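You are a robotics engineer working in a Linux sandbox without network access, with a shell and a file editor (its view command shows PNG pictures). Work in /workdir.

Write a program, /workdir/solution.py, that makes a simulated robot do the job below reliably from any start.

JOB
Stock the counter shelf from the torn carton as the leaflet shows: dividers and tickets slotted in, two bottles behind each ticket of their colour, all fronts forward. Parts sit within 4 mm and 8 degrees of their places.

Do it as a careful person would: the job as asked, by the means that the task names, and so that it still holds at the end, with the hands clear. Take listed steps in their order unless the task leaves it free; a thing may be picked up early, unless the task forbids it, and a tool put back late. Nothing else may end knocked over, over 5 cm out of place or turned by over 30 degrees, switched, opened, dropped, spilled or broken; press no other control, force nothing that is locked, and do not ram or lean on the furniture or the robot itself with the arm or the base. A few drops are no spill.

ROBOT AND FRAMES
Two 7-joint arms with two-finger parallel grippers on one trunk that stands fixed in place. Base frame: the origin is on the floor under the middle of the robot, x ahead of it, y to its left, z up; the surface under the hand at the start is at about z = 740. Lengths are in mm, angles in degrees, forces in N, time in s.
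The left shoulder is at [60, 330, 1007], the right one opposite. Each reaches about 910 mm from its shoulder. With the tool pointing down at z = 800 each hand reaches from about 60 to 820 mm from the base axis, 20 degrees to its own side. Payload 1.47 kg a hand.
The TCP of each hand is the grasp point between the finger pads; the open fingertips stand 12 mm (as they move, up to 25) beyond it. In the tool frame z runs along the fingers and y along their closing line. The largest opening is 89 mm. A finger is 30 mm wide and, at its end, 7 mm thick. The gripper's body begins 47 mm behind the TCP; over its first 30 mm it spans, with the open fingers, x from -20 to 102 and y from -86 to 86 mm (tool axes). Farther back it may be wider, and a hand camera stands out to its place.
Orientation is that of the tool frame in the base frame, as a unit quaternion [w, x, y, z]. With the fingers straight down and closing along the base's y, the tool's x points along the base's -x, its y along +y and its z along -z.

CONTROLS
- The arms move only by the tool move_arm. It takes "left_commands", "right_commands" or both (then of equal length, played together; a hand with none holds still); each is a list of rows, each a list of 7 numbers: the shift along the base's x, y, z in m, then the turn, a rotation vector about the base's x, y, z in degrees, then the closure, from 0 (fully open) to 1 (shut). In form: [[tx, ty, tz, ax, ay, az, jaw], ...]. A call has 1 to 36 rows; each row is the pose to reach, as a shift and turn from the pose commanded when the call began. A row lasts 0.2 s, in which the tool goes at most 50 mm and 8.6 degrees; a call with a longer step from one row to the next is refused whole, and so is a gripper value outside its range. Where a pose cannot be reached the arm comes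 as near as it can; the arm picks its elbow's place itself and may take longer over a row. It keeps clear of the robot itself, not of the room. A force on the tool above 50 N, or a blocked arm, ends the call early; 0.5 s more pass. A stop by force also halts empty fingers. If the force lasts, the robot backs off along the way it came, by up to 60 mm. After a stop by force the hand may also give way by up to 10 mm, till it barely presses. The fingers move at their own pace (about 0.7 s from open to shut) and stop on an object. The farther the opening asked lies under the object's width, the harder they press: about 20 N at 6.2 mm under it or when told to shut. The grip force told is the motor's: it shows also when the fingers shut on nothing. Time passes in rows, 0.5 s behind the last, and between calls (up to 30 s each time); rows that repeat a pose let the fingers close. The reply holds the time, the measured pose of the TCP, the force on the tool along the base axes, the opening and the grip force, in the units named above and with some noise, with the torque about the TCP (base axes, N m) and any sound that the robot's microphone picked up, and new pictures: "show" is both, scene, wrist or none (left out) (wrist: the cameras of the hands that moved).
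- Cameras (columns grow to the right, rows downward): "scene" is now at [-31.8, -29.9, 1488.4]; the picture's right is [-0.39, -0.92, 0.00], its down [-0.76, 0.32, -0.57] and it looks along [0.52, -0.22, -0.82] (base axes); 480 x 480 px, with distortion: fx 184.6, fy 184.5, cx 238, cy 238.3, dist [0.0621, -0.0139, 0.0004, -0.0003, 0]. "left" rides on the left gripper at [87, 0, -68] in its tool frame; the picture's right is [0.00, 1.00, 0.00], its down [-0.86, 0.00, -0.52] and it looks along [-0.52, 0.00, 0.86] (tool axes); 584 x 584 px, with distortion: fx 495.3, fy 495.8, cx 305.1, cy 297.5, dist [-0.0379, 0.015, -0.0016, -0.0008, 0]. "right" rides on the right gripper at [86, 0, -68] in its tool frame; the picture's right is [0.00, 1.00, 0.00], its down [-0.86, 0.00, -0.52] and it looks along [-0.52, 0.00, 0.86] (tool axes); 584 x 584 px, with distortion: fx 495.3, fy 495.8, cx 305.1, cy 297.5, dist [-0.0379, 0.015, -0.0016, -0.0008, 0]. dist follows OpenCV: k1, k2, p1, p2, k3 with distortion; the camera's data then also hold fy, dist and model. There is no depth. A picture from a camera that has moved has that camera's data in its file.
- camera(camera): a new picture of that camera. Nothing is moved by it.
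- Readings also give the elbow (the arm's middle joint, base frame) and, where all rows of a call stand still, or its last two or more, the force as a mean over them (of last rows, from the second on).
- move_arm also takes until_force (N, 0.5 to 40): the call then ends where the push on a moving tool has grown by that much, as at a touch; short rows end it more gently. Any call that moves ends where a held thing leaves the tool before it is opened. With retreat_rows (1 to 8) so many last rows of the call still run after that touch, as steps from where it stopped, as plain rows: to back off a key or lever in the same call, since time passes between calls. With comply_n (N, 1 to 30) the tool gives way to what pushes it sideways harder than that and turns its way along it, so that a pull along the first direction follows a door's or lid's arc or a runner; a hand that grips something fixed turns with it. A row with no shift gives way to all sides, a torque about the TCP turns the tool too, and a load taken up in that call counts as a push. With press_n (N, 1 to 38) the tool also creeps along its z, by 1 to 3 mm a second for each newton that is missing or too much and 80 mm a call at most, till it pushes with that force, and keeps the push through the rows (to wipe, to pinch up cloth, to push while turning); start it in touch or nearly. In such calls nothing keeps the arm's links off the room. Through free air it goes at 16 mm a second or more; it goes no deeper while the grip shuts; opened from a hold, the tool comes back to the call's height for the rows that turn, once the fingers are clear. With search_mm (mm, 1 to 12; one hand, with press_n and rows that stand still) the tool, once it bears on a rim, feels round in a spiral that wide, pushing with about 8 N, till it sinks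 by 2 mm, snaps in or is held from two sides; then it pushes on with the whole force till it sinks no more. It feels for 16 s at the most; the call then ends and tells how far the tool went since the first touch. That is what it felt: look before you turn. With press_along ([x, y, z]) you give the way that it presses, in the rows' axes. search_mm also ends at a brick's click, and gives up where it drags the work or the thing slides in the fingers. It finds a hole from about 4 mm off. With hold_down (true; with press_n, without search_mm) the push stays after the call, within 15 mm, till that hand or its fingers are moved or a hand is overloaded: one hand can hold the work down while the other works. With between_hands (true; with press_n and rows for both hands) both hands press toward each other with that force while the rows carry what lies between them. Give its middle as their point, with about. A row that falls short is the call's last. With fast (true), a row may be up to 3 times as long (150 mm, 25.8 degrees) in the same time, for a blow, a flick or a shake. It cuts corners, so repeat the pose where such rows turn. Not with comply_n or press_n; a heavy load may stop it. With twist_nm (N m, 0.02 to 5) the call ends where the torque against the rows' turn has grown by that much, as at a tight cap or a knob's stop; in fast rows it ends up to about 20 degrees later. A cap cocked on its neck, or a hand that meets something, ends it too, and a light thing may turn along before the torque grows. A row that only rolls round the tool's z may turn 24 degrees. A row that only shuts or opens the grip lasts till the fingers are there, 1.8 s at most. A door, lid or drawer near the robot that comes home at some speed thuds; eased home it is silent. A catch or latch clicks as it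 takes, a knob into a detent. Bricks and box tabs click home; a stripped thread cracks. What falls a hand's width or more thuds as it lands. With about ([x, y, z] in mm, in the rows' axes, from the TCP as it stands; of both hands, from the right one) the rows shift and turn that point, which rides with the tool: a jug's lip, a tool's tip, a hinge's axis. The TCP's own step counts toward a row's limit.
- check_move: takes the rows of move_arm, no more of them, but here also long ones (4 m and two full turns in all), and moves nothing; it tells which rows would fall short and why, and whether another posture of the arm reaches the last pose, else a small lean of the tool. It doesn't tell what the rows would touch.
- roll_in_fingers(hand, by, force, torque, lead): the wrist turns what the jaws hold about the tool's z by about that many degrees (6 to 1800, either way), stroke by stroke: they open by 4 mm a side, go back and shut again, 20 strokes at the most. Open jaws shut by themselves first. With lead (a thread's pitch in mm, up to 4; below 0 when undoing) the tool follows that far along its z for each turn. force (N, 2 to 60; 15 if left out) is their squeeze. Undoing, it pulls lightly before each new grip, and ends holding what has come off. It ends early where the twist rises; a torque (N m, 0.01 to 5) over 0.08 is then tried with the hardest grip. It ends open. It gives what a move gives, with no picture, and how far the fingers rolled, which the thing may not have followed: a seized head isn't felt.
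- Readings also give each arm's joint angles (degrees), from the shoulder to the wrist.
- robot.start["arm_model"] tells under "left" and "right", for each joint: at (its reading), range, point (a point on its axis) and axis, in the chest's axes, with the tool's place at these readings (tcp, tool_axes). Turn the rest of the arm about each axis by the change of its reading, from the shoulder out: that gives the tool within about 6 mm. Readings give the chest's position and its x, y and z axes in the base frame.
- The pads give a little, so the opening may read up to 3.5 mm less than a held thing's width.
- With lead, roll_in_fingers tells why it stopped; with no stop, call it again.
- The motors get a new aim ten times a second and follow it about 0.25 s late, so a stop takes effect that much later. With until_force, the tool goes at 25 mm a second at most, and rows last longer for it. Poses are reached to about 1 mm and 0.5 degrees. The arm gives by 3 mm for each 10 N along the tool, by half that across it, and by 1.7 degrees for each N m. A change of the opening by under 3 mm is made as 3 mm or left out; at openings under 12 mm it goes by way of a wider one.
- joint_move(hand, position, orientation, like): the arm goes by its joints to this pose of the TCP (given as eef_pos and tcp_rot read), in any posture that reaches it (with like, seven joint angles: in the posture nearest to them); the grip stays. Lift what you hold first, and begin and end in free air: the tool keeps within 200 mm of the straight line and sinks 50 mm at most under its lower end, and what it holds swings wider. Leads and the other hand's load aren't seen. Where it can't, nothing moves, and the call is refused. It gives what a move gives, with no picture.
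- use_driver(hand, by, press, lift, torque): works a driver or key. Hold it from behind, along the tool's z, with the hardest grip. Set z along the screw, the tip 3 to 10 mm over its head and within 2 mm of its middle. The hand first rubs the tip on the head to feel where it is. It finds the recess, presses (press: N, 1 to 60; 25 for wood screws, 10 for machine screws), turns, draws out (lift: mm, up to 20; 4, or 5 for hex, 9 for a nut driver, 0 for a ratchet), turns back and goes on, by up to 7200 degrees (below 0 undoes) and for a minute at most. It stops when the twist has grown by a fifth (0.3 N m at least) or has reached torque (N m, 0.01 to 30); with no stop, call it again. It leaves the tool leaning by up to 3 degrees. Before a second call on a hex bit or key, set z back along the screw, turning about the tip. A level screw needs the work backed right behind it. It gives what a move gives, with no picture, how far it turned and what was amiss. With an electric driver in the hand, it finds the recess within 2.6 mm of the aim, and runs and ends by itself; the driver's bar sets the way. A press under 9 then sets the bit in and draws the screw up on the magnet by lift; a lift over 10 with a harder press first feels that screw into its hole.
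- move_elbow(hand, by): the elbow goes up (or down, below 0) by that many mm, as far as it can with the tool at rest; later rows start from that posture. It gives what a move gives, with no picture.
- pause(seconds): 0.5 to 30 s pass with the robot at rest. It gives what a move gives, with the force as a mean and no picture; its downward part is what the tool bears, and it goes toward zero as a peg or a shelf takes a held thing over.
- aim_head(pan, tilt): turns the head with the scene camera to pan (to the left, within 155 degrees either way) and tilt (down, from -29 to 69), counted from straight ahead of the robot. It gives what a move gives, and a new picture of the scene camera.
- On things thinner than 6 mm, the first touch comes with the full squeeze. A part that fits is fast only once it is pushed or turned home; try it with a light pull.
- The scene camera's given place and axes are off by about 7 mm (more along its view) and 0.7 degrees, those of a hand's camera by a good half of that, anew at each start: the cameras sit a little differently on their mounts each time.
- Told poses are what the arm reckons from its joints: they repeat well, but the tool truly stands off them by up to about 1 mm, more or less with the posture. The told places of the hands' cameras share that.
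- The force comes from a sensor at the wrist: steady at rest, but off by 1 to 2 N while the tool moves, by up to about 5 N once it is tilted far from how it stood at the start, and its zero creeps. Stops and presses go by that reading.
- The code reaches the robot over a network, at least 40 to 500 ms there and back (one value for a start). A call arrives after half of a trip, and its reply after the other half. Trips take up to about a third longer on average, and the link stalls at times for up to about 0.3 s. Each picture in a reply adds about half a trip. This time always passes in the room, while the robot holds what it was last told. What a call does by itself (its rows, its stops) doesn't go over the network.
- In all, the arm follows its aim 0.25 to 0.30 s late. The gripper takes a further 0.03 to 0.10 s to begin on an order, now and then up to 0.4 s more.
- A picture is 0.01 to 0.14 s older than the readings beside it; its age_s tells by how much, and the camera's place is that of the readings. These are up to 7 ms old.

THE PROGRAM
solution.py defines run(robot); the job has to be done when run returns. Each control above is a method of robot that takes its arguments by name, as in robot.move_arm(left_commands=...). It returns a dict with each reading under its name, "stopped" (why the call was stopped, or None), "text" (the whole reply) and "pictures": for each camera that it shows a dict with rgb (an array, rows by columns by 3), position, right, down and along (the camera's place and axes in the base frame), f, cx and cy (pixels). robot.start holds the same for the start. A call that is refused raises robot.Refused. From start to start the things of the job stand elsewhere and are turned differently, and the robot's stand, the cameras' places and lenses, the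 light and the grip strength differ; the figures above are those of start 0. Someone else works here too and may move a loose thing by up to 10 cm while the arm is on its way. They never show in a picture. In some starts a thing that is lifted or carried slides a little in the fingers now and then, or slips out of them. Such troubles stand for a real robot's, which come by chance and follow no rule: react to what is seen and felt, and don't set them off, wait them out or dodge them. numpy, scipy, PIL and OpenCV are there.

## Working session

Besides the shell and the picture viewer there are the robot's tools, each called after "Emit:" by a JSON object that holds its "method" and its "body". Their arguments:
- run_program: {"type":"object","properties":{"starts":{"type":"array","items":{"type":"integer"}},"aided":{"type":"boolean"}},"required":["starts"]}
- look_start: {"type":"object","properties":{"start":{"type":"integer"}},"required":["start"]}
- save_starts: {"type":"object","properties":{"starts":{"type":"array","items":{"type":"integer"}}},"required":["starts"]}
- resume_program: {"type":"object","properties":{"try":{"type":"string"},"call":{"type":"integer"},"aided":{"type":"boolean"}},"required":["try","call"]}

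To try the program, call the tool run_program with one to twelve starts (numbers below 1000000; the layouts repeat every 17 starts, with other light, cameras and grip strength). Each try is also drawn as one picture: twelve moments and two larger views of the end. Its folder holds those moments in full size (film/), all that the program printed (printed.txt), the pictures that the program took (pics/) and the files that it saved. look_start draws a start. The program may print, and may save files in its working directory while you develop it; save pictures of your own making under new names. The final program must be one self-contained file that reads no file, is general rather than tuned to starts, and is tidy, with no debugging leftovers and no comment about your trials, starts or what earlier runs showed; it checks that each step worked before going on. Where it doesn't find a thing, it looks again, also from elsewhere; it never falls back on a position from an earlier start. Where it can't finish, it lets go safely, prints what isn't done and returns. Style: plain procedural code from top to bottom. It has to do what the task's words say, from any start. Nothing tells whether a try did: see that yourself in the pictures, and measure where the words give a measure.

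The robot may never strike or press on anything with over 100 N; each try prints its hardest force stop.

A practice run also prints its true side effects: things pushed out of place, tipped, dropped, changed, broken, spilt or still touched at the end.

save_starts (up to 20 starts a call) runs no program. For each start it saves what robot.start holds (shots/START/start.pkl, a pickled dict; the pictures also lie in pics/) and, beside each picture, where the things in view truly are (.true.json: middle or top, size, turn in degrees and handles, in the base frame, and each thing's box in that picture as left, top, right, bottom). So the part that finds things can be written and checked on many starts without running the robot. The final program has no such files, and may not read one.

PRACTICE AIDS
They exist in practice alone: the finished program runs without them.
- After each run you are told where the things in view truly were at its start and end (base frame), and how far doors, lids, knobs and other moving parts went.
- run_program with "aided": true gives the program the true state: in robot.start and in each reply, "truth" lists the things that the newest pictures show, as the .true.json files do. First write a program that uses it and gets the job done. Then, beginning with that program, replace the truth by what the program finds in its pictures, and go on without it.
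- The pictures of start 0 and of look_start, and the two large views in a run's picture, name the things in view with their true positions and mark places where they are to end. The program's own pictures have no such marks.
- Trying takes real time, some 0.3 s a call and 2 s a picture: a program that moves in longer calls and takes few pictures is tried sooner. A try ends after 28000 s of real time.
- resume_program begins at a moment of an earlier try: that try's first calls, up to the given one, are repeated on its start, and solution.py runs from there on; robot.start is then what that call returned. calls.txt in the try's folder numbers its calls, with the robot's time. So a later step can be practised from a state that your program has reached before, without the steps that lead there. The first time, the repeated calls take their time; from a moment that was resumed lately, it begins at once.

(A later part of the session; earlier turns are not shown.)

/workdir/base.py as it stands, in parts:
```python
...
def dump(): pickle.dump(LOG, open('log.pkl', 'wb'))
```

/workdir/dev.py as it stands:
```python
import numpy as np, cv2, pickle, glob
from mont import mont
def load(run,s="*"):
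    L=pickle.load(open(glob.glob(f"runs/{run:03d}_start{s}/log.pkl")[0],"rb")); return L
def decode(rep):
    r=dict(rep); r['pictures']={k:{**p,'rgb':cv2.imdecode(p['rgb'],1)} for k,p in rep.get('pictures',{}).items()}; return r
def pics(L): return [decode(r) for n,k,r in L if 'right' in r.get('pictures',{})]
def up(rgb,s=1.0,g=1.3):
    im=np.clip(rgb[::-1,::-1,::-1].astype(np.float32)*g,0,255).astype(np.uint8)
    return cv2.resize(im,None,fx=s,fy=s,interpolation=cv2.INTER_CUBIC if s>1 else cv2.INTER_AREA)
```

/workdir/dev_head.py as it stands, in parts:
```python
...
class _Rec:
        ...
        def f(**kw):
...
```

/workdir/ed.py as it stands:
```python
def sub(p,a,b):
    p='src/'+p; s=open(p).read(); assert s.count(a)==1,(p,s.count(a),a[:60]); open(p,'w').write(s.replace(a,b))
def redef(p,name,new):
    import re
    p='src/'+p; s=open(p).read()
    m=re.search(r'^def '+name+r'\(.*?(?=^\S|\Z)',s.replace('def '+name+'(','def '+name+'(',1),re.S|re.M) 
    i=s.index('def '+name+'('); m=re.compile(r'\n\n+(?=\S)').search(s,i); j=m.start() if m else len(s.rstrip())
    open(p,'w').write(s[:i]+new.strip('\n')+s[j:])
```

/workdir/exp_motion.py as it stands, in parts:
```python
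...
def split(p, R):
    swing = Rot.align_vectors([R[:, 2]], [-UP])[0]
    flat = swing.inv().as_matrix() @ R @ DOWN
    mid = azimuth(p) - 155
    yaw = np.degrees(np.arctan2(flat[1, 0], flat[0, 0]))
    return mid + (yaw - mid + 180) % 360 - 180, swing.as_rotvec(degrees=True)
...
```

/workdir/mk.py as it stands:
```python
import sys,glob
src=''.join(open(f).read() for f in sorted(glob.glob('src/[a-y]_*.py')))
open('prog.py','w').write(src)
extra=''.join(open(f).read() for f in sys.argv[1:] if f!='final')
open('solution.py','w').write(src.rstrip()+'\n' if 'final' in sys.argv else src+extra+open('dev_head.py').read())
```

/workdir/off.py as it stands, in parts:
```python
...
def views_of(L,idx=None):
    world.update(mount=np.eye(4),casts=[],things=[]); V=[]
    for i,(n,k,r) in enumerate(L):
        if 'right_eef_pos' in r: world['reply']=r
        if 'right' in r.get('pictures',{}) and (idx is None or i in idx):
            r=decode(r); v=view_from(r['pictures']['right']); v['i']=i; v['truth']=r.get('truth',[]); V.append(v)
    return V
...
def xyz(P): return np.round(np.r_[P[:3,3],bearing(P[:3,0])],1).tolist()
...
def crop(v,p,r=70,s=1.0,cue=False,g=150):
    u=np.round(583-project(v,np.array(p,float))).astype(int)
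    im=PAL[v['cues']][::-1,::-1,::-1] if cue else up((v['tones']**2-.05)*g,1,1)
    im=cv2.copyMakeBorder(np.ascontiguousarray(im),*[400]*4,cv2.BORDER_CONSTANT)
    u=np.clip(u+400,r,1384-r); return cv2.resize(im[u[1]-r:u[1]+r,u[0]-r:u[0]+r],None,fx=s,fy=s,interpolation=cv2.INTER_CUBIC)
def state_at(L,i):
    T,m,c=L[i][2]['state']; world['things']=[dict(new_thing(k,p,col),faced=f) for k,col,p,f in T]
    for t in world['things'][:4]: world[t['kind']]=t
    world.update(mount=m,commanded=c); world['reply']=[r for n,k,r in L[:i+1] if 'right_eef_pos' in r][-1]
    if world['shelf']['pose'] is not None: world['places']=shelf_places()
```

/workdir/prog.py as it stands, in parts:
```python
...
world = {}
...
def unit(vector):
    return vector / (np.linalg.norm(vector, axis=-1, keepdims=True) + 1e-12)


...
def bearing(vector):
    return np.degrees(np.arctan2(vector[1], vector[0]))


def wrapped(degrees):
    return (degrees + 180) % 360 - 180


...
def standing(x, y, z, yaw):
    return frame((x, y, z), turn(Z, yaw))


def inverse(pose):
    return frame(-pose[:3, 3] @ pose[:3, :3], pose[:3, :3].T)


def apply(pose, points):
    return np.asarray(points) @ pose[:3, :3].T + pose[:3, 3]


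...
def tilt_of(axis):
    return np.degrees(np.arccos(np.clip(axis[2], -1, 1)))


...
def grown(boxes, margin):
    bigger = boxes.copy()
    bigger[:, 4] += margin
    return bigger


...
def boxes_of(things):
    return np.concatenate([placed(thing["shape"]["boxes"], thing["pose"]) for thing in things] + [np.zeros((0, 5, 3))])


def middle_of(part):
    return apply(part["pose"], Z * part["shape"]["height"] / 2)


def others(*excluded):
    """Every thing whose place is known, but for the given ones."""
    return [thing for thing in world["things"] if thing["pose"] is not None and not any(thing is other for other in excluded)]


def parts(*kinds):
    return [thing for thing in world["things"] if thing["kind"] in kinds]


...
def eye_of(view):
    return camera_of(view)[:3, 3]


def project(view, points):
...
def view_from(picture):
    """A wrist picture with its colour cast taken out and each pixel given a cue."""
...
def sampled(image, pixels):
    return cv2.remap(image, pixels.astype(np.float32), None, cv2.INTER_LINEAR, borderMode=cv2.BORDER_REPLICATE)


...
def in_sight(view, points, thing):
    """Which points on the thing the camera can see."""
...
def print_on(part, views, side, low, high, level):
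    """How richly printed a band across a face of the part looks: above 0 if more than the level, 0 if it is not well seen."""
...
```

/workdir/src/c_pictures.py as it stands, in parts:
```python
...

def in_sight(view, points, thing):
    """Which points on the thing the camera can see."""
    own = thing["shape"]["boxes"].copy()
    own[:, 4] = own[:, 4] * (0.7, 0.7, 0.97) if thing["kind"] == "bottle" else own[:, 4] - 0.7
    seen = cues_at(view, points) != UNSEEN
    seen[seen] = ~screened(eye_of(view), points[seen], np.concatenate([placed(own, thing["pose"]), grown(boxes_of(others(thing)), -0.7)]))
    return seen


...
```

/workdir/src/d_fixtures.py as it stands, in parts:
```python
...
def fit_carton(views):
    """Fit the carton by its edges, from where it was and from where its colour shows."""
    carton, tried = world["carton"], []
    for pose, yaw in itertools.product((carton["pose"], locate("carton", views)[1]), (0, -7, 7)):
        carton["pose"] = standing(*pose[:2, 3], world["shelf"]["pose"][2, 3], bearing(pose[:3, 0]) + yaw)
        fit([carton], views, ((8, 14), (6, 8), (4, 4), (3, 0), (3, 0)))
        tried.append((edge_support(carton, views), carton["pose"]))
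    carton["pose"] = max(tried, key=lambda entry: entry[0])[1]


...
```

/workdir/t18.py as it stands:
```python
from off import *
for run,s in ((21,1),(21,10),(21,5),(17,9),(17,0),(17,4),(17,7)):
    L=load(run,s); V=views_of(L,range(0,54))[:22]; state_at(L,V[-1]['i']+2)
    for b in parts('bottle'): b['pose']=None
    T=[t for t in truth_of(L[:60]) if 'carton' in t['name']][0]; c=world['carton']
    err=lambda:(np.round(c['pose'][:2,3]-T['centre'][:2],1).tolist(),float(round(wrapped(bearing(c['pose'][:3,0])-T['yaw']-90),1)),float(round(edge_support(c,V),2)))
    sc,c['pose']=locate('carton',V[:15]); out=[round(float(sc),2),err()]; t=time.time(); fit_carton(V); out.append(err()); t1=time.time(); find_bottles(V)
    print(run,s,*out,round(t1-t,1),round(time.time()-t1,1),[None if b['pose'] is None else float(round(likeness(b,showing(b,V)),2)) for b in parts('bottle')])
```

```bash
cd /workdir && cat >> off.py <<'E'
def surveyed(run,s):
    L=load(run,s); idx=[i for i,(n,k,r) in enumerate(L) if n=='camera'][:22]; V=views_of(L,idx); state_at(L,idx[-1]+2); return L,V
E
sed -i "s/    L=load(run,s); V=views_of(L,range(0,54))\[:22\]; state_at(L,V\[-1\]\['i'\]+2)/    L,V=surveyed(run,s)/" t18.py; python3 t18.py
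```

```text
21 1 0.45 ([11.0, -13.0], 4.0, 0.35) ([0.4, 0.7], -0.1, 0.81) 1.6 23.0 [0.87, 0.93, 0.86, 0.82, 0.87, 0.93, 0.74, 0.77]
21 10 0.47 ([25.0, -18.0], -1.5, 0.31) ([-0.9, -0.1], -0.0, 0.82) 1.5 17.0 [0.92, 0.88, 0.93, 0.93, 0.91, 0.91, 0.88, 0.87]
21 5 0.44 ([-1.0, -12.0], -1.5, 0.42) ([-1.5, 0.7], 0.0, 0.82) 1.7 13.2 [0.89, 0.91, 0.88, 0.82, 0.89, 0.9, 0.82, 0.84]
17 9 0.48 ([25.0, -12.0], -1.5, 0.29) ([-0.0, -0.7], 0.1, 0.79) 1.4 15.1 [0.91, 0.92, 0.85, 0.87, 0.87, 0.9, 0.83, 0.91]
17 0 0.43 ([9.0, -14.0], 1.5, 0.46) ([-0.9, 0.1], -0.0, 0.81) 1.3 14.8 [0.82, 0.87, 0.86, 0.88, 0.9, 0.83, 0.87, 0.79]
17 4 0.5 ([-5.0, 10.0], 1.5, 0.37) ([-2.5, -1.7], 0.0, 0.84) 1.8 14.7 [0.88, 0.9, 0.78, 0.88, 0.87, 0.91, 0.91, 0.81]
17 7 0.46 ([-6.0, 12.0], 1.5, 0.51) ([-2.3, -2.7], 0.3, 0.86) 1.9 16.6 [0.89, 0.93, 0.91, 0.91, 0.89, 0.88, 0.81, 0.85]
```

```bash
cd /workdir && sed -i 's/(0, -7, 7))/(0, -7, 7, -14, 14))/' src/d_fixtures.py && python3 mk.py && cat > t19.py <<'E'
from off import *
L=load(21,1); idx=[i for i,(n,k,r) in enumerate(L) if n=='camera' and 525<i<630]; V=views_of(L,idx); ims=[]
for v in V:
    state_at(L,min(j for j in range(v['i']+1,v['i']+7) if 'state' in L[j][2]))
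    for p in parts('bottle'):
        if p['colour']=='black' and p['pose'] is not None and p['pose'][0,3]!=0 and abs(p['pose'][0,3]-588)>10 and 280<np.linalg.norm(eye_of(v)-middle_of(p))<320 and np.all(abs(project(v,middle_of(p))-300)<25):
            T=[t for t in v['truth'] if np.linalg.norm(t['centre']-middle_of(p))<14]
            print(v['i'],xyz(p['pose']),p['faced'],[t['yaw'] for t in T],[round(float(print_on(p,[v],s,44,73,'black')),2) for s in (-1,1)]); ims.append(crop(v,middle_of(p),110,1.1,g=230))
ims+=[ims[0]*0]*(-len(ims)%6)
cv2.imwrite('v/a.png',np.vstack([np.hstack(ims[i:i+6]) for i in range(0,len(ims),6)]))
E
python3 t19.py
```

```text
533 [680.4, -211.0, 740.0, 95.3] False [-85.0] [0.0, -0.38]
535 [680.4, -211.0, 740.0, 95.3] False [-85.0] [0.0, 0.0]
537 [680.4, -211.0, 740.0, 95.3] False [-85.0] [0.0, 0.0]
588 [680.6, -210.8, 740.4, 96.0] False [-85.0] [0.0, -0.57]
590 [680.6, -210.8, 740.4, 96.0] False [-85.0] [0.0, 0.0]
592 [680.4, -210.8, 740.3, 95.0] True [-85.0] [0.0, -0.47]
603 [532.2, -353.1, 770.3, -89.9] True [90.0] [-0.46, 0.0]
605 [532.2, -353.1, 770.3, -89.9] True [90.0] [0.0, 0.0]
607 [534.5, -350.8, 770.3, -89.9] True [90.0] [-0.29, 0.0]
617 [543.2, -353.0, 770.3, -89.9] True [90.0] [-0.69, 0.0]
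619 [543.2, -353.0, 770.3, -89.9] True [90.0] [0.0, 0.0]
621 [542.9, -353.8, 770.3, -89.9] True [90.0] [-0.39, 0.0]
```

View /workdir/v/a.png

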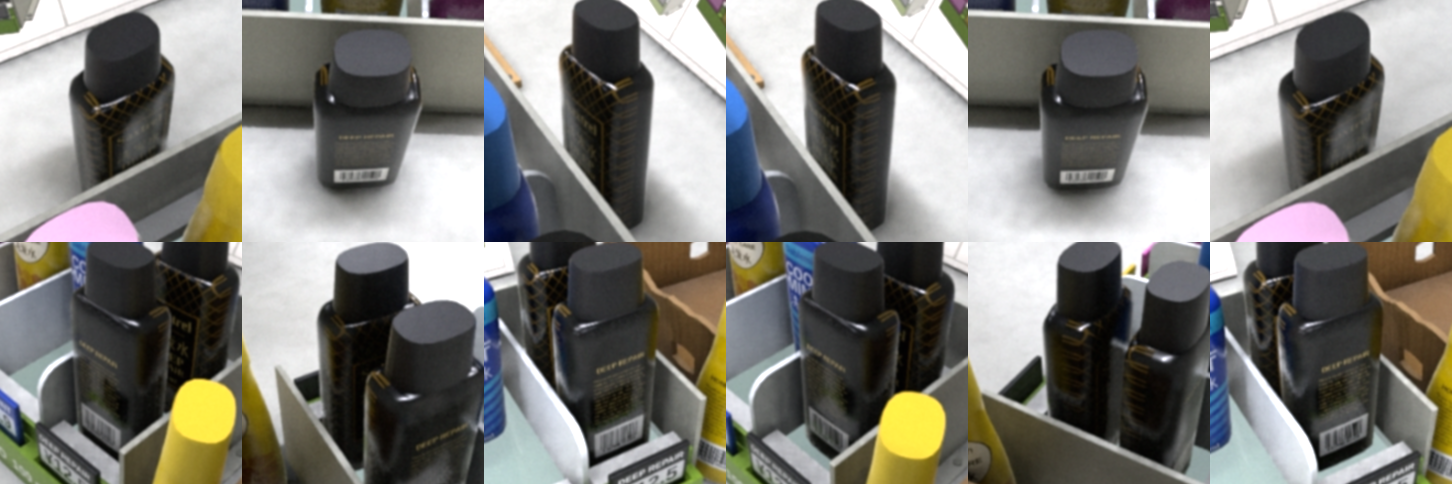

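```bash
cd /workdir && cat > faces.py <<'E'
from off import *
import pickle,sys,os
def unwrap(part,v,side):
    mesh=part['shape']['mesh'][1:-1]; xs=np.arange(-20,21.); zs=np.arange(2,110.)
    ring=mesh[:,:21] # y>=0 half
    depth=np.array([np.interp(xs,r[::-1,0],r[::-1,1]) for r in ring]); depth=np.array([np.interp(zs,mesh[:,0,2],depth[:,k]) for k in range(len(xs))])
    P=np.stack([xs[:,None]+0*depth,side*depth,zs[None]+0*depth],-1); P=apply(part['pose'],P)
    seen=in_sight(v,P.reshape(-1,3),part).reshape(P.shape[:2])
    return (sampled(v['tones'],project(v,P))**2-.05).astype(np.float16),seen
def collect(run,s):
    L=load(run,s); idx=[i for i,(n,k,r) in enumerate(L) if n=='camera']; out=[]; casts=[]
    for a,i in enumerate(idx):
        v=views_of(L,[i])[0] if a==0 else None
        if a==0: casts=world['casts']
        else:
            world['reply']=[r for n,k,r in L[max(0,i-3):i] if 'right_eef_pos' in r][-1]; world['casts']=casts; r=decode(L[i][2]); v=view_from(r['pictures']['right']); v['truth']=r.get('truth',[])
        if a<22: continue
        j=min(idx[min(a+2,len(idx)-1)]+1,len(L)-1)
        for j in (i+1,j):
          if j>=len(L) or 'state' not in L[j][2]: continue
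          state_at(L,j); got=False
          for part in parts('bottle'):
            if part['pose'] is None or tilt_of(part['pose'][:3,2])>10: continue
            m=middle_of(part); dist=np.linalg.norm(eye_of(v)-m)
            if dist>400 or np.any(abs(project(v,m)-292)>250): continue
            T=[t for t in v['truth'] if np.linalg.norm(t['centre']-m)<3]
            if not T: continue
            d=abs(wrapped(T[0]['yaw']-bearing(part['pose'][:3,0])))
            if 10<d<170: continue
            if d>90: part['pose']=part['pose']@standing(0,0,0,180)
            e=apply(inverse(part['pose']),eye_of(v))-Z*60; side=np.sign(e[1])
            if abs(unit(e)[1])<0.2: continue
            if any(o['i']==i and o['key']==tuple(T[0]['centre']) for o in out[-8:]): continue
            face,seen=unwrap(part,v,side)
            if seen.mean()>0.15: out.append(dict(run=run,s=s,i=i,key=tuple(T[0]['centre']),colour=part['colour'],front=side<0,eye=e,face=face,seen=seen))
    return out
if __name__=='__main__':
    for a in sys.argv[1:]:
        run,s=map(int,a.split(':')); F=collect(run,s); pickle.dump(F,open(f'v/faces_{run}_{s}.pkl','wb')); print(a,len(F),flush=True)
E
ls runs | tr '\n' ' '; (python3 faces.py 21:1 21:5 17:0 17:7 16:7 20:5 > v/f1.txt 2>&1 &); python3 faces.py 21:10 17:9 17:4 16:9 20:10; sleep 20; cat v/f1.txt
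```

```text
002_start1 003_start0 004_start2 005_start0 005_start14 005_start8 006_start7 007_start1 007_start2 007_start3 007_start7 008_start2 008_start3 008_start4 008_start5 009_start12 009_start16 009_start2 009_start6 009_start7 009_start9 010_start7 011_start0 011_start11 011_start15 011_start16 011_start4 011_start9 012_start7 013_start7 013_start9 014_start7 015_start9 016_start0 016_start4 016_start7 016_start9 017_start0 017_start4 017_start7 017_start9 018_start1 018_start10 018_start5 019_start1 020_start10 020_start5 021_start1 021_start10 021_start5 21:10 193
17:9 201
17:4 151
16:9 87
20:10 64
21:1 233
21:5 69
17:0 229
17:7 21
16:7 28
20:5 7
```

```bash
cd /workdir && (python3 faces.py 16:0 16:4 15:9 > v/f1.txt 2>&1 &); python3 faces.py 11:0 11:11 11:15 11:16 11:4 2>&1 | tail -5; cat v/f1.txt; cat > t19.py <<'E'
import pickle,glob,numpy as np,cv2
F=[f for p in glob.glob('v/faces_*.pkl') for f in pickle.load(open(p,'rb'))]; rng=np.random.default_rng(0); rows=[]
for c in ('pink','yellow','blue','black'):
    row=[]
    for fr in (True,False):
        S=[f for f in F if f['colour']==c and f['front']==fr]; print(c,fr,len(S))
        A=np.array([np.where(f['seen'][...,None],f['face'].astype(np.float32),np.nan) for f in S]); ims=[np.nan_to_num(np.nanmedian(A,0))]+[np.nan_to_num(A[i]) for i in rng.choice(len(S),8,replace=False)]
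        row+=[np.pad(np.sqrt(np.clip(im,0,1)).transpose(1,0,2)[::-1,::(1 if fr else -1),::-1]*255,((1,1),(1,1),(0,0)),constant_values=255) for im in ims]
    rows.append(np.hstack(row))
cv2.imwrite('v/a.png',cv2.resize(np.vstack(rows).astype(np.uint8),None,fx=2,fy=2,interpolation=cv2.INTER_CUBIC))
E
python3 t19.py 2>/dev/null
```

```text
11:0 0
11:11 0
11:15 0
11:16 0
11:4 0
16:0 33
16:4 20
pink True 159
pink False 143
yellow True 185
yellow False 147
blue True 202
blue False 120
black True 226
black False 154
```

View /workdir/v/a.png

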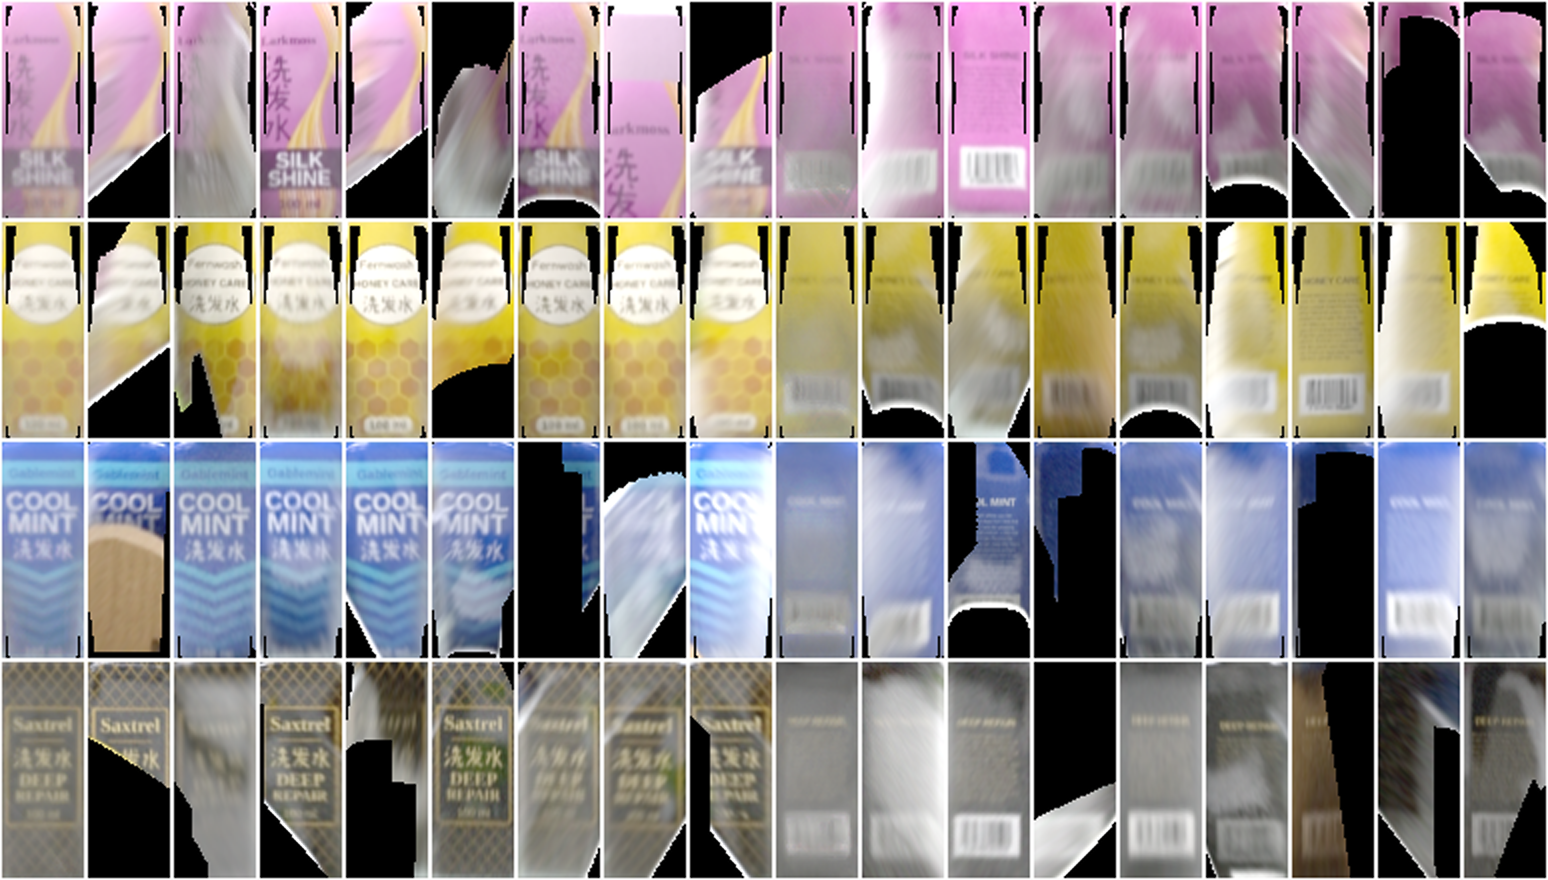

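```bash
cd /workdir && cat > t20.py <<'E'
import pickle,glob,numpy as np,cv2
from scipy import ndimage as nd
F=[f for p in sorted(glob.glob('v/faces_*.pkl')) for f in pickle.load(open(p,'rb'))]
for f in F:
    f['seen']=nd.binary_erosion(nd.binary_closing(f['seen'],iterations=1,border_value=1),iterations=3,border_value=1); f['seen'][:5]=False; f['seen'][-5:]=False
    f['cos']=abs(f['eye'][1])/np.linalg.norm(f['eye']); f['t']=np.sqrt(np.maximum(f['face'].astype(np.float32),0)+.05)
def blur(a,m,s): return nd.gaussian_filter(a*m[...,None],(*s,0))/(nd.gaussian_filter(m*1.,s)[...,None]+1e-6)
def band(f,a,b,one):
    m=f['seen']; d=(blur(f['t'],m,(a,a))-blur(f['t'],m,(b,b)))*m[...,None]
    if one:
        m=m[8:-8]; d=d[8:-8]; w=m.sum(0); return (d.sum(0)/(w[:,None]+1e-6))[None],(w>10)[None]
    return d,m
def report(name,S,sc):
    sc=np.array(sc); y=np.array([1 if f['front'] else -1 for f in S]); cs=np.array([f['cos'] for f in S]); out=[]
    for lo,hi in ((.2,.45),(.45,1)):
        k=(cs>=lo)&(cs<hi)&(sc!=0); out+=[k.sum(),'F',np.percentile(sc[k&(y>0)],(0,3,10,50)).round(2),'B',np.percentile(sc[k&(y<0)],(50,90,97,100)).round(2),'|']
    print(name,*out)
if __name__=='__main__':
  for one,a,b in ((0,1.2,5),(1,1.2,6)):
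    for c in ('pink','yellow','blue','black'):
        S=[f for f in F if f['colour']==c]; B=[band(f,a,b,one) for f in S]; T=[]
        for fr in (True,False):
            k=[(d,m) for (d,m),f in zip(B,S) if f['front']==fr and f['cos']>.45]; T.append(sum(d for d,m in k)/(sum(m*1. for d,m in k)[...,None]+1))
        def ncc(d,m,t): return max((d*np.roll(t,s,1)).sum()/np.sqrt((d*d).sum()*(np.roll(t,s,1)**2*m[...,None]).sum()+1e-9) for s in (-2,0,2))
        report(f'{one} {c}',S,[(ncc(d,m,T[0])-ncc(d,m,T[1]))*np.sqrt(m.mean()) for d,m in B])
E
python3 t20.py
```

```text
0 pink 148 F [0.07 0.07 0.15 0.36] B [-0.18 -0.06 -0.01  0.05] | 182 F [-0.02  0.06  0.47  0.77] B [-0.55 -0.18 -0.08 -0.03] |
0 yellow 133 F [-0.01  0.05  0.17  0.42] B [-0.2   0.    0.07  0.14] | 233 F [-0.03  0.32  0.41  0.71] B [-0.43 -0.11 -0.04  0.01] |
0 blue 134 F [-0.04  0.04  0.13  0.2 ] B [-0.25 -0.08 -0.04  0.12] | 220 F [0.   0.09 0.23 0.54] B [-0.48 -0.1  -0.05 -0.  ] |
0 black 177 F [-0.28 -0.04  0.01  0.1 ] B [-0.2   0.08  0.12  0.14] | 221 F [-0.22  0.02  0.12  0.47] B [-0.53 -0.15 -0.04  0.01] |
1 pink 148 F [-0.36 -0.03  0.19  0.46] B [-0.37 -0.09  0.04  0.15] | 181 F [0.04 0.12 0.51 0.78] B [-0.71 -0.13 -0.01  0.11] |
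1 yellow 133 F [-0.45  0.03  0.46  0.79] B [-0.52  0.    0.08  0.38] | 233 F [-0.07  0.16  0.72  0.96] B [-0.68 -0.32 -0.01  0.06] |
1 blue 134 F [-0.02  0.09  0.12  0.45] B [-0.4  -0.17  0.03  0.13] | 215 F [-0.51  0.09  0.32  0.63] B [-0.58 -0.15 -0.01  0.01] |
1 black 177 F [-0.54 -0.4   0.01  0.22] B [-0.32  0.04  0.1   0.13] | 217 F [-0.36  0.01  0.2   0.57] B [-0.67 -0.14  0.    0.07] |
```

```bash
cd /workdir && cat > t21.py <<'E'
from t20 import *
ims=[]
for c in ('pink','yellow','blue','black'):
    S=[f for f in F if f['colour']==c]; B=[band(f,1.2,6,1) for f in S]; T=[]
    for fr in (True,False):
        k=[(d,m) for (d,m),f in zip(B,S) if f['front']==fr and f['cos']>.45]; T.append(sum(d for d,m in k)/(sum(m*1. for d,m in k)[...,None]+1))
    def ncc(d,m,t): return max((d*np.roll(t,s,1)).sum()/np.sqrt((d*d).sum()*(np.roll(t,s,1)**2*m[...,None]).sum()+1e-9) for s in (-2,0,2))
    sc=np.array([(ncc(d,m,T[0])-ncc(d,m,T[1]))*np.sqrt(m.mean())*(1 if f['front'] else -1) for (d,m),f in zip(B,S)]); row=[]
    for i in np.argsort(sc)[:16]:
        f=S[i]; im=np.ascontiguousarray((f['t']*np.where(f['seen'],1,.5)[...,None]).clip(0,1).transpose(1,0,2)[::-1,:,::-1]*255).astype(np.uint8); im=cv2.resize(im,None,fx=2,fy=2)
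        im=np.pad(im,((0,30),(2,2),(0,0))); cv2.putText(im,f"{'FB'[not f['front']]}{sc[i]:.2f} {f['cos']:.1f}",(0,228),0,.38,(255,255,255)); cv2.putText(im,f"{f['run']}:{f['s']}:{f['i']}",(0,242),0,.38,(255,255,255)); row.append(im)
    ims.append(np.hstack(row))
cv2.imwrite('v/a.png',np.vstack(ims))
E
python3 t21.py
```

```text
(no output)
```

View /workdir/v/a.png

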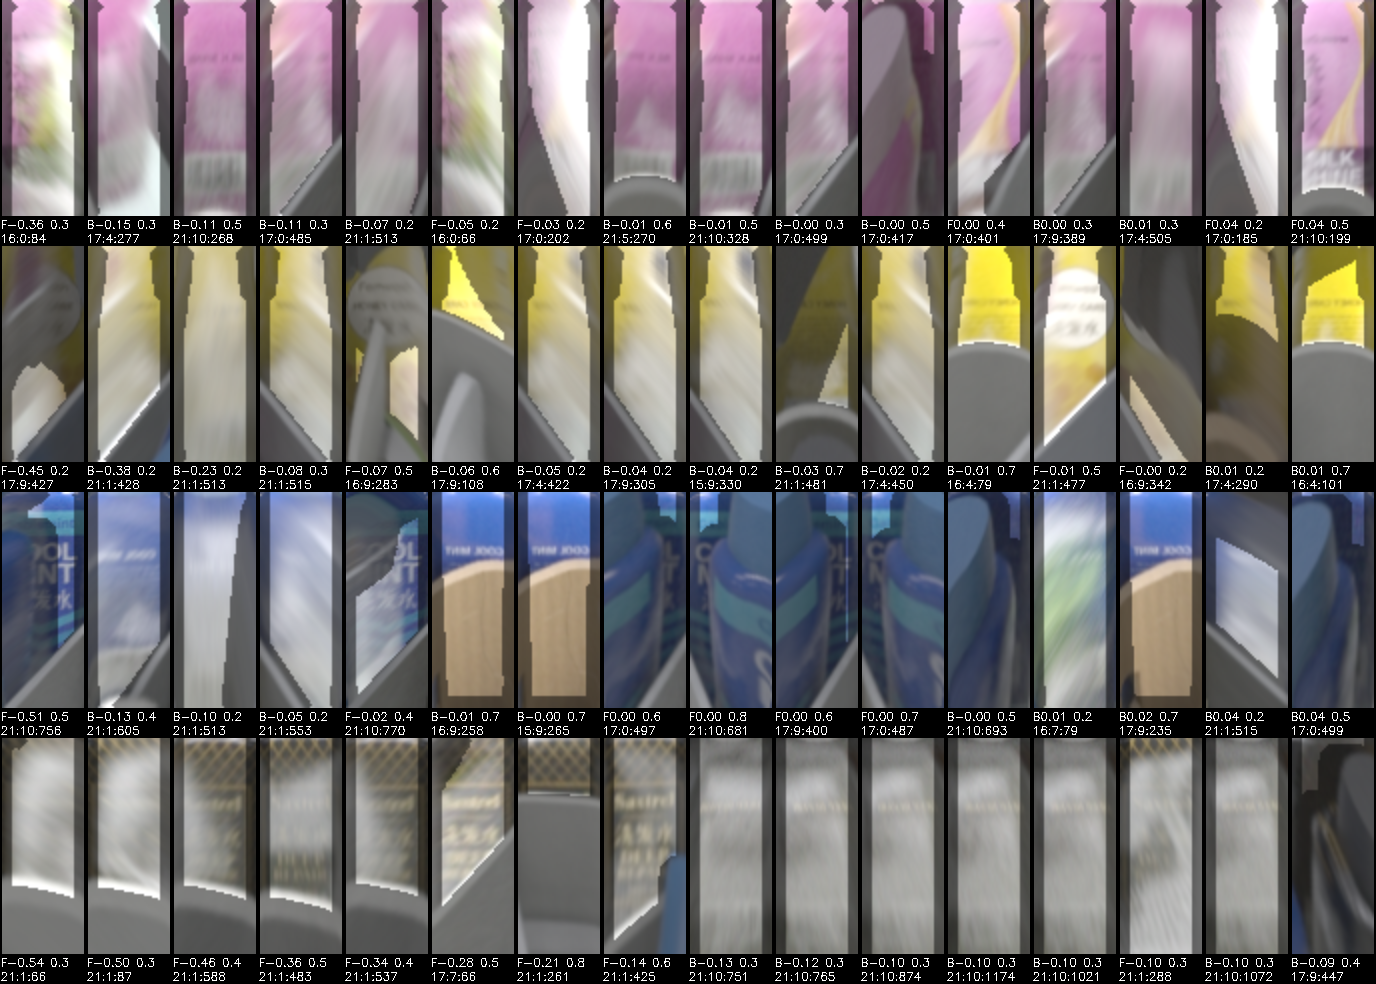

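```bash
cd /workdir && cat > e1.py <<'E'
from ed import *
sub('c_pictures.py','''def in_sight(view, points, thing):
    """Which points on the thing the camera can see."""''','''def in_sight(view, points, thing, margin=-0.7):
    """Which points on the thing the camera can see, with the other things grown by the margin."""''')
sub('c_pictures.py','grown(boxes_of(others(thing)), -0.7)]))','grown(boxes_of(others(thing)), margin)]))')
E
python3 e1.py; python3 mk.py; sed -i 's/seen=in_sight(v,P.reshape(-1,3),part)/seen=in_sight(v,P.reshape(-1,3),part,3.0)/' faces.py; rm v/faces_*; (python3 faces.py 21:1 21:5 17:0 17:7 16:7 20:5 16:0 16:4 > v/f1.txt 2>&1 &); python3 faces.py 21:10 17:9 17:4 16:9 20:10 15:9 >/dev/null; sleep 30; cat v/f1.txt | tr '\n' ' '
cat > t22.py <<'E'
import pickle,glob,numpy as np,cv2
from scipy import ndimage as nd
from t20 import report
F=[f for p in sorted(glob.glob('v/faces_*.pkl')) for f in pickle.load(open(p,'rb'))]
def prof(f,w,cols):
    t=np.sqrt(np.maximum(f['face'].astype(np.float32),0)+.05)[8:32,1:106]@w; m=f['seen'][8:32,1:106]
    t=t.reshape(cols,-1,35,3).mean((1,3)); m=m.reshape(cols,-1,35,3).all((1,3)); return t,m
def hp(t,m,s): return (t-nd.gaussian_filter1d(t*m,s)/(nd.gaussian_filter1d(m*1.,s)+1e-6))*m
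for f in F: f['cos']=abs(f['eye'][1])/np.linalg.norm(f['eye'])
if __name__=='__main__':
 for cols,s,wn in ((1,2,'mean'),(3,2,'mean'),(3,2,'ch'),(3,3,'ch'),(4,2,'ch')):
  for c,ch in (('pink',1),('yellow',2),('blue',1),('black',0)):
    w=np.ones(3)/3 if wn=='mean' else np.eye(3)[ch]
    S=[f for f in F if f['colour']==c]; B=[prof(f,w,cols) for f in S]; T=[]
    for fr in (True,False):
        k=[(t,m) for (t,m),f in zip(B,S) if f['front']==fr and f['cos']>.5]; T.append(sum(hp(t,m,6) for t,m in k)/(sum(m*1. for d,m in k)+1))
    def ncc(t,m,T):
        a,b=hp(t,m,s),hp(T,m,s); return (a*b).sum()/np.sqrt((a*a).sum()*(b*b).sum()+1e-9)
    report(f'{cols} {s} {wn} {c}',S,[(ncc(t,m,T[0])-ncc(t,m,T[1]))*m.mean() for t,m in B])
E
python3 t22.py
```

```text
21:1 224 21:5 65 17:0 213 17:7 21 16:7 27 20:5 7 16:0 33 16:4 20 1 2 mean pink 143 F [-0.27 -0.25 -0.01  0.4 ] B [-0.36  0.16  0.33  0.49] | 172 F [0.01 0.1  0.39 0.89] B [-0.82 -0.35 -0.17  0.13] |
1 2 mean yellow 126 F [-0.13  0.01  0.17  0.5 ] B [-0.31  0.01  0.17  0.44] | 208 F [0.19 0.25 0.5  0.97] B [-0.35  0.    0.12  0.26] |
1 2 mean blue 129 F [-0.05 -0.01  0.11  0.34] B [-0.32 -0.02  0.09  0.15] | 204 F [-0.24  0.17  0.33  0.61] B [-0.58 -0.18  0.05  0.16] |
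1 2 mean black 169 F [-0.18 -0.02  0.06  0.16] B [-0.19  0.09  0.12  0.22] | 202 F [-0.    0.03  0.08  0.68] B [-0.72 -0.07  0.31  0.47] |
3 2 mean pink 144 F [-0.19 -0.12  0.08  0.42] B [-0.28 -0.01  0.17  0.34] | 173 F [0.   0.05 0.42 0.85] B [-0.79 -0.31 -0.12  0.11] |
3 2 mean yellow 127 F [0.07 0.08 0.21 0.52] B [-0.19  0.08  0.09  0.33] | 219 F [0.1  0.17 0.41 0.96] B [-0.42  0.01  0.13  0.23] |
3 2 mean blue 130 F [-0.    0.06  0.1   0.22] B [-0.29 -0.04  0.05  0.11] | 207 F [-0.25  0.12  0.35  0.67] B [-0.61 -0.07  0.    0.14] |
3 2 mean black 176 F [-0.04  0.01  0.05  0.1 ] B [-0.17  0.07  0.15  0.26] | 211 F [0.03 0.07 0.16 0.67] B [-0.72 -0.16  0.31  0.45] |
3 2 ch pink 144 F [-0.23 -0.19  0.1   0.37] B [-0.29 -0.05  0.09  0.32] | 173 F [0.   0.05 0.41 0.81] B [-0.7  -0.2  -0.07  0.08] |
3 2 ch yellow 127 F [0.08 0.13 0.3  0.67] B [-0.43  0.03  0.07  0.2 ] | 219 F [0.14 0.19 0.58 1.15] B [-0.47  0.04  0.14  0.2 ] |
3 2 ch blue 130 F [-0.03  0.14  0.19  0.3 ] B [-0.37 -0.03  0.08  0.2 ] | 207 F [-0.11  0.25  0.4   0.72] B [-0.66 -0.1  -0.02  0.04] |
3 2 ch black 176 F [-0.02 -0.02  0.04  0.13] B [-0.13  0.14  0.19  0.25] | 211 F [0.07 0.13 0.21 0.7 ] B [-0.73 -0.1   0.36  0.47] |
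3 3 ch pink 144 F [-0.33 -0.14  0.05  0.33] B [-0.28 -0.05  0.03  0.35] | 173 F [0.   0.04 0.41 0.73] B [-0.63 -0.1  -0.01  0.1 ] |
3 3 ch yellow 127 F [0.05 0.15 0.37 0.74] B [-0.47  0.02  0.07  0.2 ] | 219 F [0.16 0.19 0.61 1.15] B [-0.48  0.    0.11  0.15] |
3 3 ch blue 130 F [-0.05  0.15  0.21  0.38] B [-0.39 -0.07  0.11  0.27] | 207 F [0.05 0.32 0.44 0.79] B [-0.75 -0.16 -0.08  0.  ] |
3 3 ch black 176 F [-0.11 -0.04  0.01  0.11] B [-0.29  0.    0.06  0.11] | 211 F [-0.05  0.08  0.19  0.68] B [-0.77 -0.08  0.31  0.48] |
4 2 ch pink 144 F [-0.25 -0.17  0.1   0.38] B [-0.26 -0.07  0.07  0.32] | 173 F [0.   0.04 0.43 0.81] B [-0.69 -0.22 -0.11  0.05] |
4 2 ch yellow 127 F [0.11 0.14 0.34 0.68] B [-0.41  0.03  0.08  0.2 ] | 219 F [0.17 0.2  0.59 1.15] B [-0.45  0.01  0.12  0.18] |
4 2 ch blue 130 F [-0.01  0.12  0.18  0.32] B [-0.37 -0.01  0.09  0.17] | 207 F [-0.08  0.29  0.41  0.72] B [-0.65 -0.14 -0.01  0.04] |
4 2 ch black 176 F [-0.03  0.03  0.05  0.13] B [-0.13  0.13  0.17  0.24] | 211 F [0.05 0.12 0.2  0.69] B [-0.73 -0.1   0.34  0.44] |
```

```bash
cd /workdir && cat > t23.py <<'E'
from t22 import *
LV={"pink": 0.017, "yellow": 0.021, "blue": 0.027, "black": 0.026}
def rich(f):
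    m=nd.binary_erosion(f['seen'][5:36,39:74],iterations=3)
    if m.mean()<.11 or f['cos']<.45: return 0
    face=np.log(f['face'][5:36,39:74].astype(np.float32)+.5); d=np.linalg.norm(cv2.GaussianBlur(face,(0,0),1)-cv2.GaussianBlur(face,(0,0),2),axis=2)
    return np.clip(np.log(np.percentile(d[m],55)/LV[f['colour']]+1e-3),-.8,.8)
for mode,cols,s in (('ncc',1,2),('ncc',3,2),('sse',1,2),('sse',3,2),('sse',3,1.5)):
  for c,ch in (('pink',1),('yellow',2),('blue',1),('black',0)):
    w=np.eye(3)[ch]
    S=[f for f in F if f['colour']==c]; B=[prof(f,w,cols) for f in S]; T=[]
    for fr in (True,False):
        k=[(t,m) for (t,m),f in zip(B,S) if f['front']==fr and f['cos']>.5]; T.append(sum(hp(t,m,6) for t,m in k)/(sum(m*1. for d,m in k)+1))
    def ncc(t,m,T):
        a,b=hp(t,m,s),hp(T,m,s); return (a*b).sum()/np.sqrt((a*a).sum()*(b*b).sum()+1e-9)
    def sse(t,m,T):
        a,b=hp(t,m,s),hp(T,m,s); g=np.clip((a*b).sum()/((b*b).sum()+1e-9),.5,2); return np.log(((a-g*b)**2).sum()/(m.sum()+1e-9)+.003**2)
    if mode=='ncc': report(f'{mode} {cols} {c}',S,[(ncc(t,m,T[0])-ncc(t,m,T[1]))*m.mean()+.5*rich(f) for (t,m),f in zip(B,S)])
    else: report(f'{mode} {cols} {s} {c}',S,[(sse(t,m,T[1])-sse(t,m,T[0]))*m.mean() for (t,m),f in zip(B,S)])
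E
python3 t23.py
```

```text
ncc 1 pink 143 F [-0.4  -0.28 -0.01  0.37] B [-0.45  0.11  0.31  0.47] | 172 F [-0.22 -0.02  0.57  1.03] B [-1.13 -0.49 -0.35 -0.12] |
ncc 1 yellow 126 F [-0.15  0.    0.25  0.75] B [-0.55  0.07  0.22  0.49] | 219 F [0.22 0.28 0.84 1.37] B [-0.78 -0.04  0.03  0.1 ] |
ncc 1 blue 129 F [-0.06  0.19  0.21  0.37] B [-0.4  -0.01  0.11  0.27] | 204 F [0.09 0.17 0.62 1.02] B [-1.   -0.46 -0.15  0.  ] |
ncc 1 black 169 F [-0.2  -0.06  0.02  0.18] B [-0.15  0.16  0.21  0.26] | 207 F [-0.28  0.05  0.33  0.99] B [-1.09 -0.42 -0.03  0.11] |
ncc 3 pink 144 F [-0.23 -0.19  0.1   0.37] B [-0.29 -0.05  0.09  0.32] | 173 F [-0.32 -0.13  0.6   1.07] B [-1.03 -0.49 -0.36 -0.15] |
ncc 3 yellow 127 F [0.08 0.13 0.3  0.67] B [-0.43  0.03  0.07  0.2 ] | 219 F [0.34 0.46 0.77 1.37] B [-0.84 -0.12 -0.02  0.09] |
ncc 3 blue 130 F [-0.03  0.14  0.19  0.3 ] B [-0.37 -0.03  0.08  0.2 ] | 207 F [0.04 0.18 0.65 1.06] B [-1.06 -0.44 -0.13  0.  ] |
ncc 3 black 176 F [-0.02 -0.02  0.04  0.13] B [-0.13  0.14  0.19  0.25] | 211 F [-0.3   0.08  0.22  1.  ] B [-1.12 -0.49 -0.04  0.1 ] |
sse 1 2 pink 143 F [-0.35 -0.29 -0.03  0.56] B [-0.32  0.13  0.49  0.63] | 172 F [0.12 0.26 0.54 1.26] B [-1.59 -0.11 -0.02  0.29] |
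sse 1 2 yellow 126 F [-0.48 -0.3  -0.    1.1 ] B [-1.69 -1.26 -0.82 -0.12] | 208 F [0.49 0.96 1.39 2.23] B [-1.39 -0.26 -0.04  0.02] |
sse 1 2 blue 129 F [0.03 0.09 0.17 0.5 ] B [-0.64 -0.29 -0.12  0.09] | 204 F [-0.15  0.37  0.81  1.69] B [-1.25 -0.43  0.    0.21] |
sse 1 2 black 169 F [-0.53 -0.15  0.01  0.11] B [-0.17  0.15  0.27  0.34] | 202 F [-0.1  -0.01  0.12  1.38] B [-1.28 -0.09  0.43  0.57] |
sse 3 2 pink 144 F [-0.33 -0.1   0.03  0.48] B [-0.29  0.03  0.22  0.37] | 173 F [0.07 0.15 0.66 1.28] B [-1.41 -0.23 -0.08  0.15] |
sse 3 2 yellow 127 F [-0.41 -0.21  0.1   0.78] B [-1.32 -0.9  -0.49 -0.08] | 219 F [0.19 0.35 0.98 2.08] B [-1.16 -0.48 -0.18 -0.01] |
sse 3 2 blue 130 F [0.1  0.11 0.17 0.34] B [-0.61 -0.28 -0.17  0.04] | 207 F [-0.22  0.21  0.59  1.52] B [-1.15 -0.22 -0.06  0.01] |
sse 3 2 black 176 F [-0.2  -0.07  0.01  0.07] B [-0.18  0.1   0.21  0.3 ] | 211 F [-0.14  0.05  0.46  1.37] B [-1.23 -0.19  0.42  0.53] |
sse 3 1.5 pink 144 F [-0.34 -0.16  0.01  0.46] B [-0.3   0.07  0.26  0.34] | 173 F [0.07 0.15 0.48 1.26] B [-1.53 -0.28 -0.01  0.23] |
sse 3 1.5 yellow 127 F [-0.47 -0.38 -0.05  0.78] B [-1.34 -0.96 -0.52 -0.17] | 219 F [0.15 0.32 0.88 2.07] B [-1.19 -0.47 -0.19 -0.01] |
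sse 3 1.5 blue 130 F [-0.11  0.04  0.1   0.29] B [-0.64 -0.32 -0.12 -0.05] | 207 F [-0.34  0.21  0.54  1.52] B [-1.16 -0.21 -0.04  0.01] |
sse 3 1.5 black 176 F [-0.28 -0.12  0.    0.05] B [-0.17  0.12  0.18  0.26] | 211 F [-0.19  0.05  0.43  1.42] B [-1.26 -0.22  0.45  0.61] |
```

```bash
cd /workdir && cat > t24.py <<'E'
from t22 import *
for c,ch in (('pink',1),('yellow',2),('blue',1),('black',0)):
    S=[f for f in F if f['colour']==c]; B=[prof(f,np.eye(3)[ch],1) for f in S]
    for fr in (True,False):
        k=[(t,m) for (t,m),f in zip(B,S) if f['front']==fr and f['cos']>.55]; T=(sum(hp(t,m,10) for t,m in k)/(sum(m*1. for d,m in k)+1))[0]
        print(c,fr,''.join(str(int(x)) for x in np.round((T-T.min())/np.ptp(T)*9)))
E
python3 t24.py
```

```text
pink True 20031474564476655543333333454256789
pink False 00158878898433333333333343344455555
yellow True 68863333333333221138988997997995100
yellow False 00049878897333333322223333333333333
blue True 42212324435557414652488666725769501
blue False 00159877787235554444455547633344445
black True 01122122533058377157612098034222222
black False 00159877897234444444444446633333333
```

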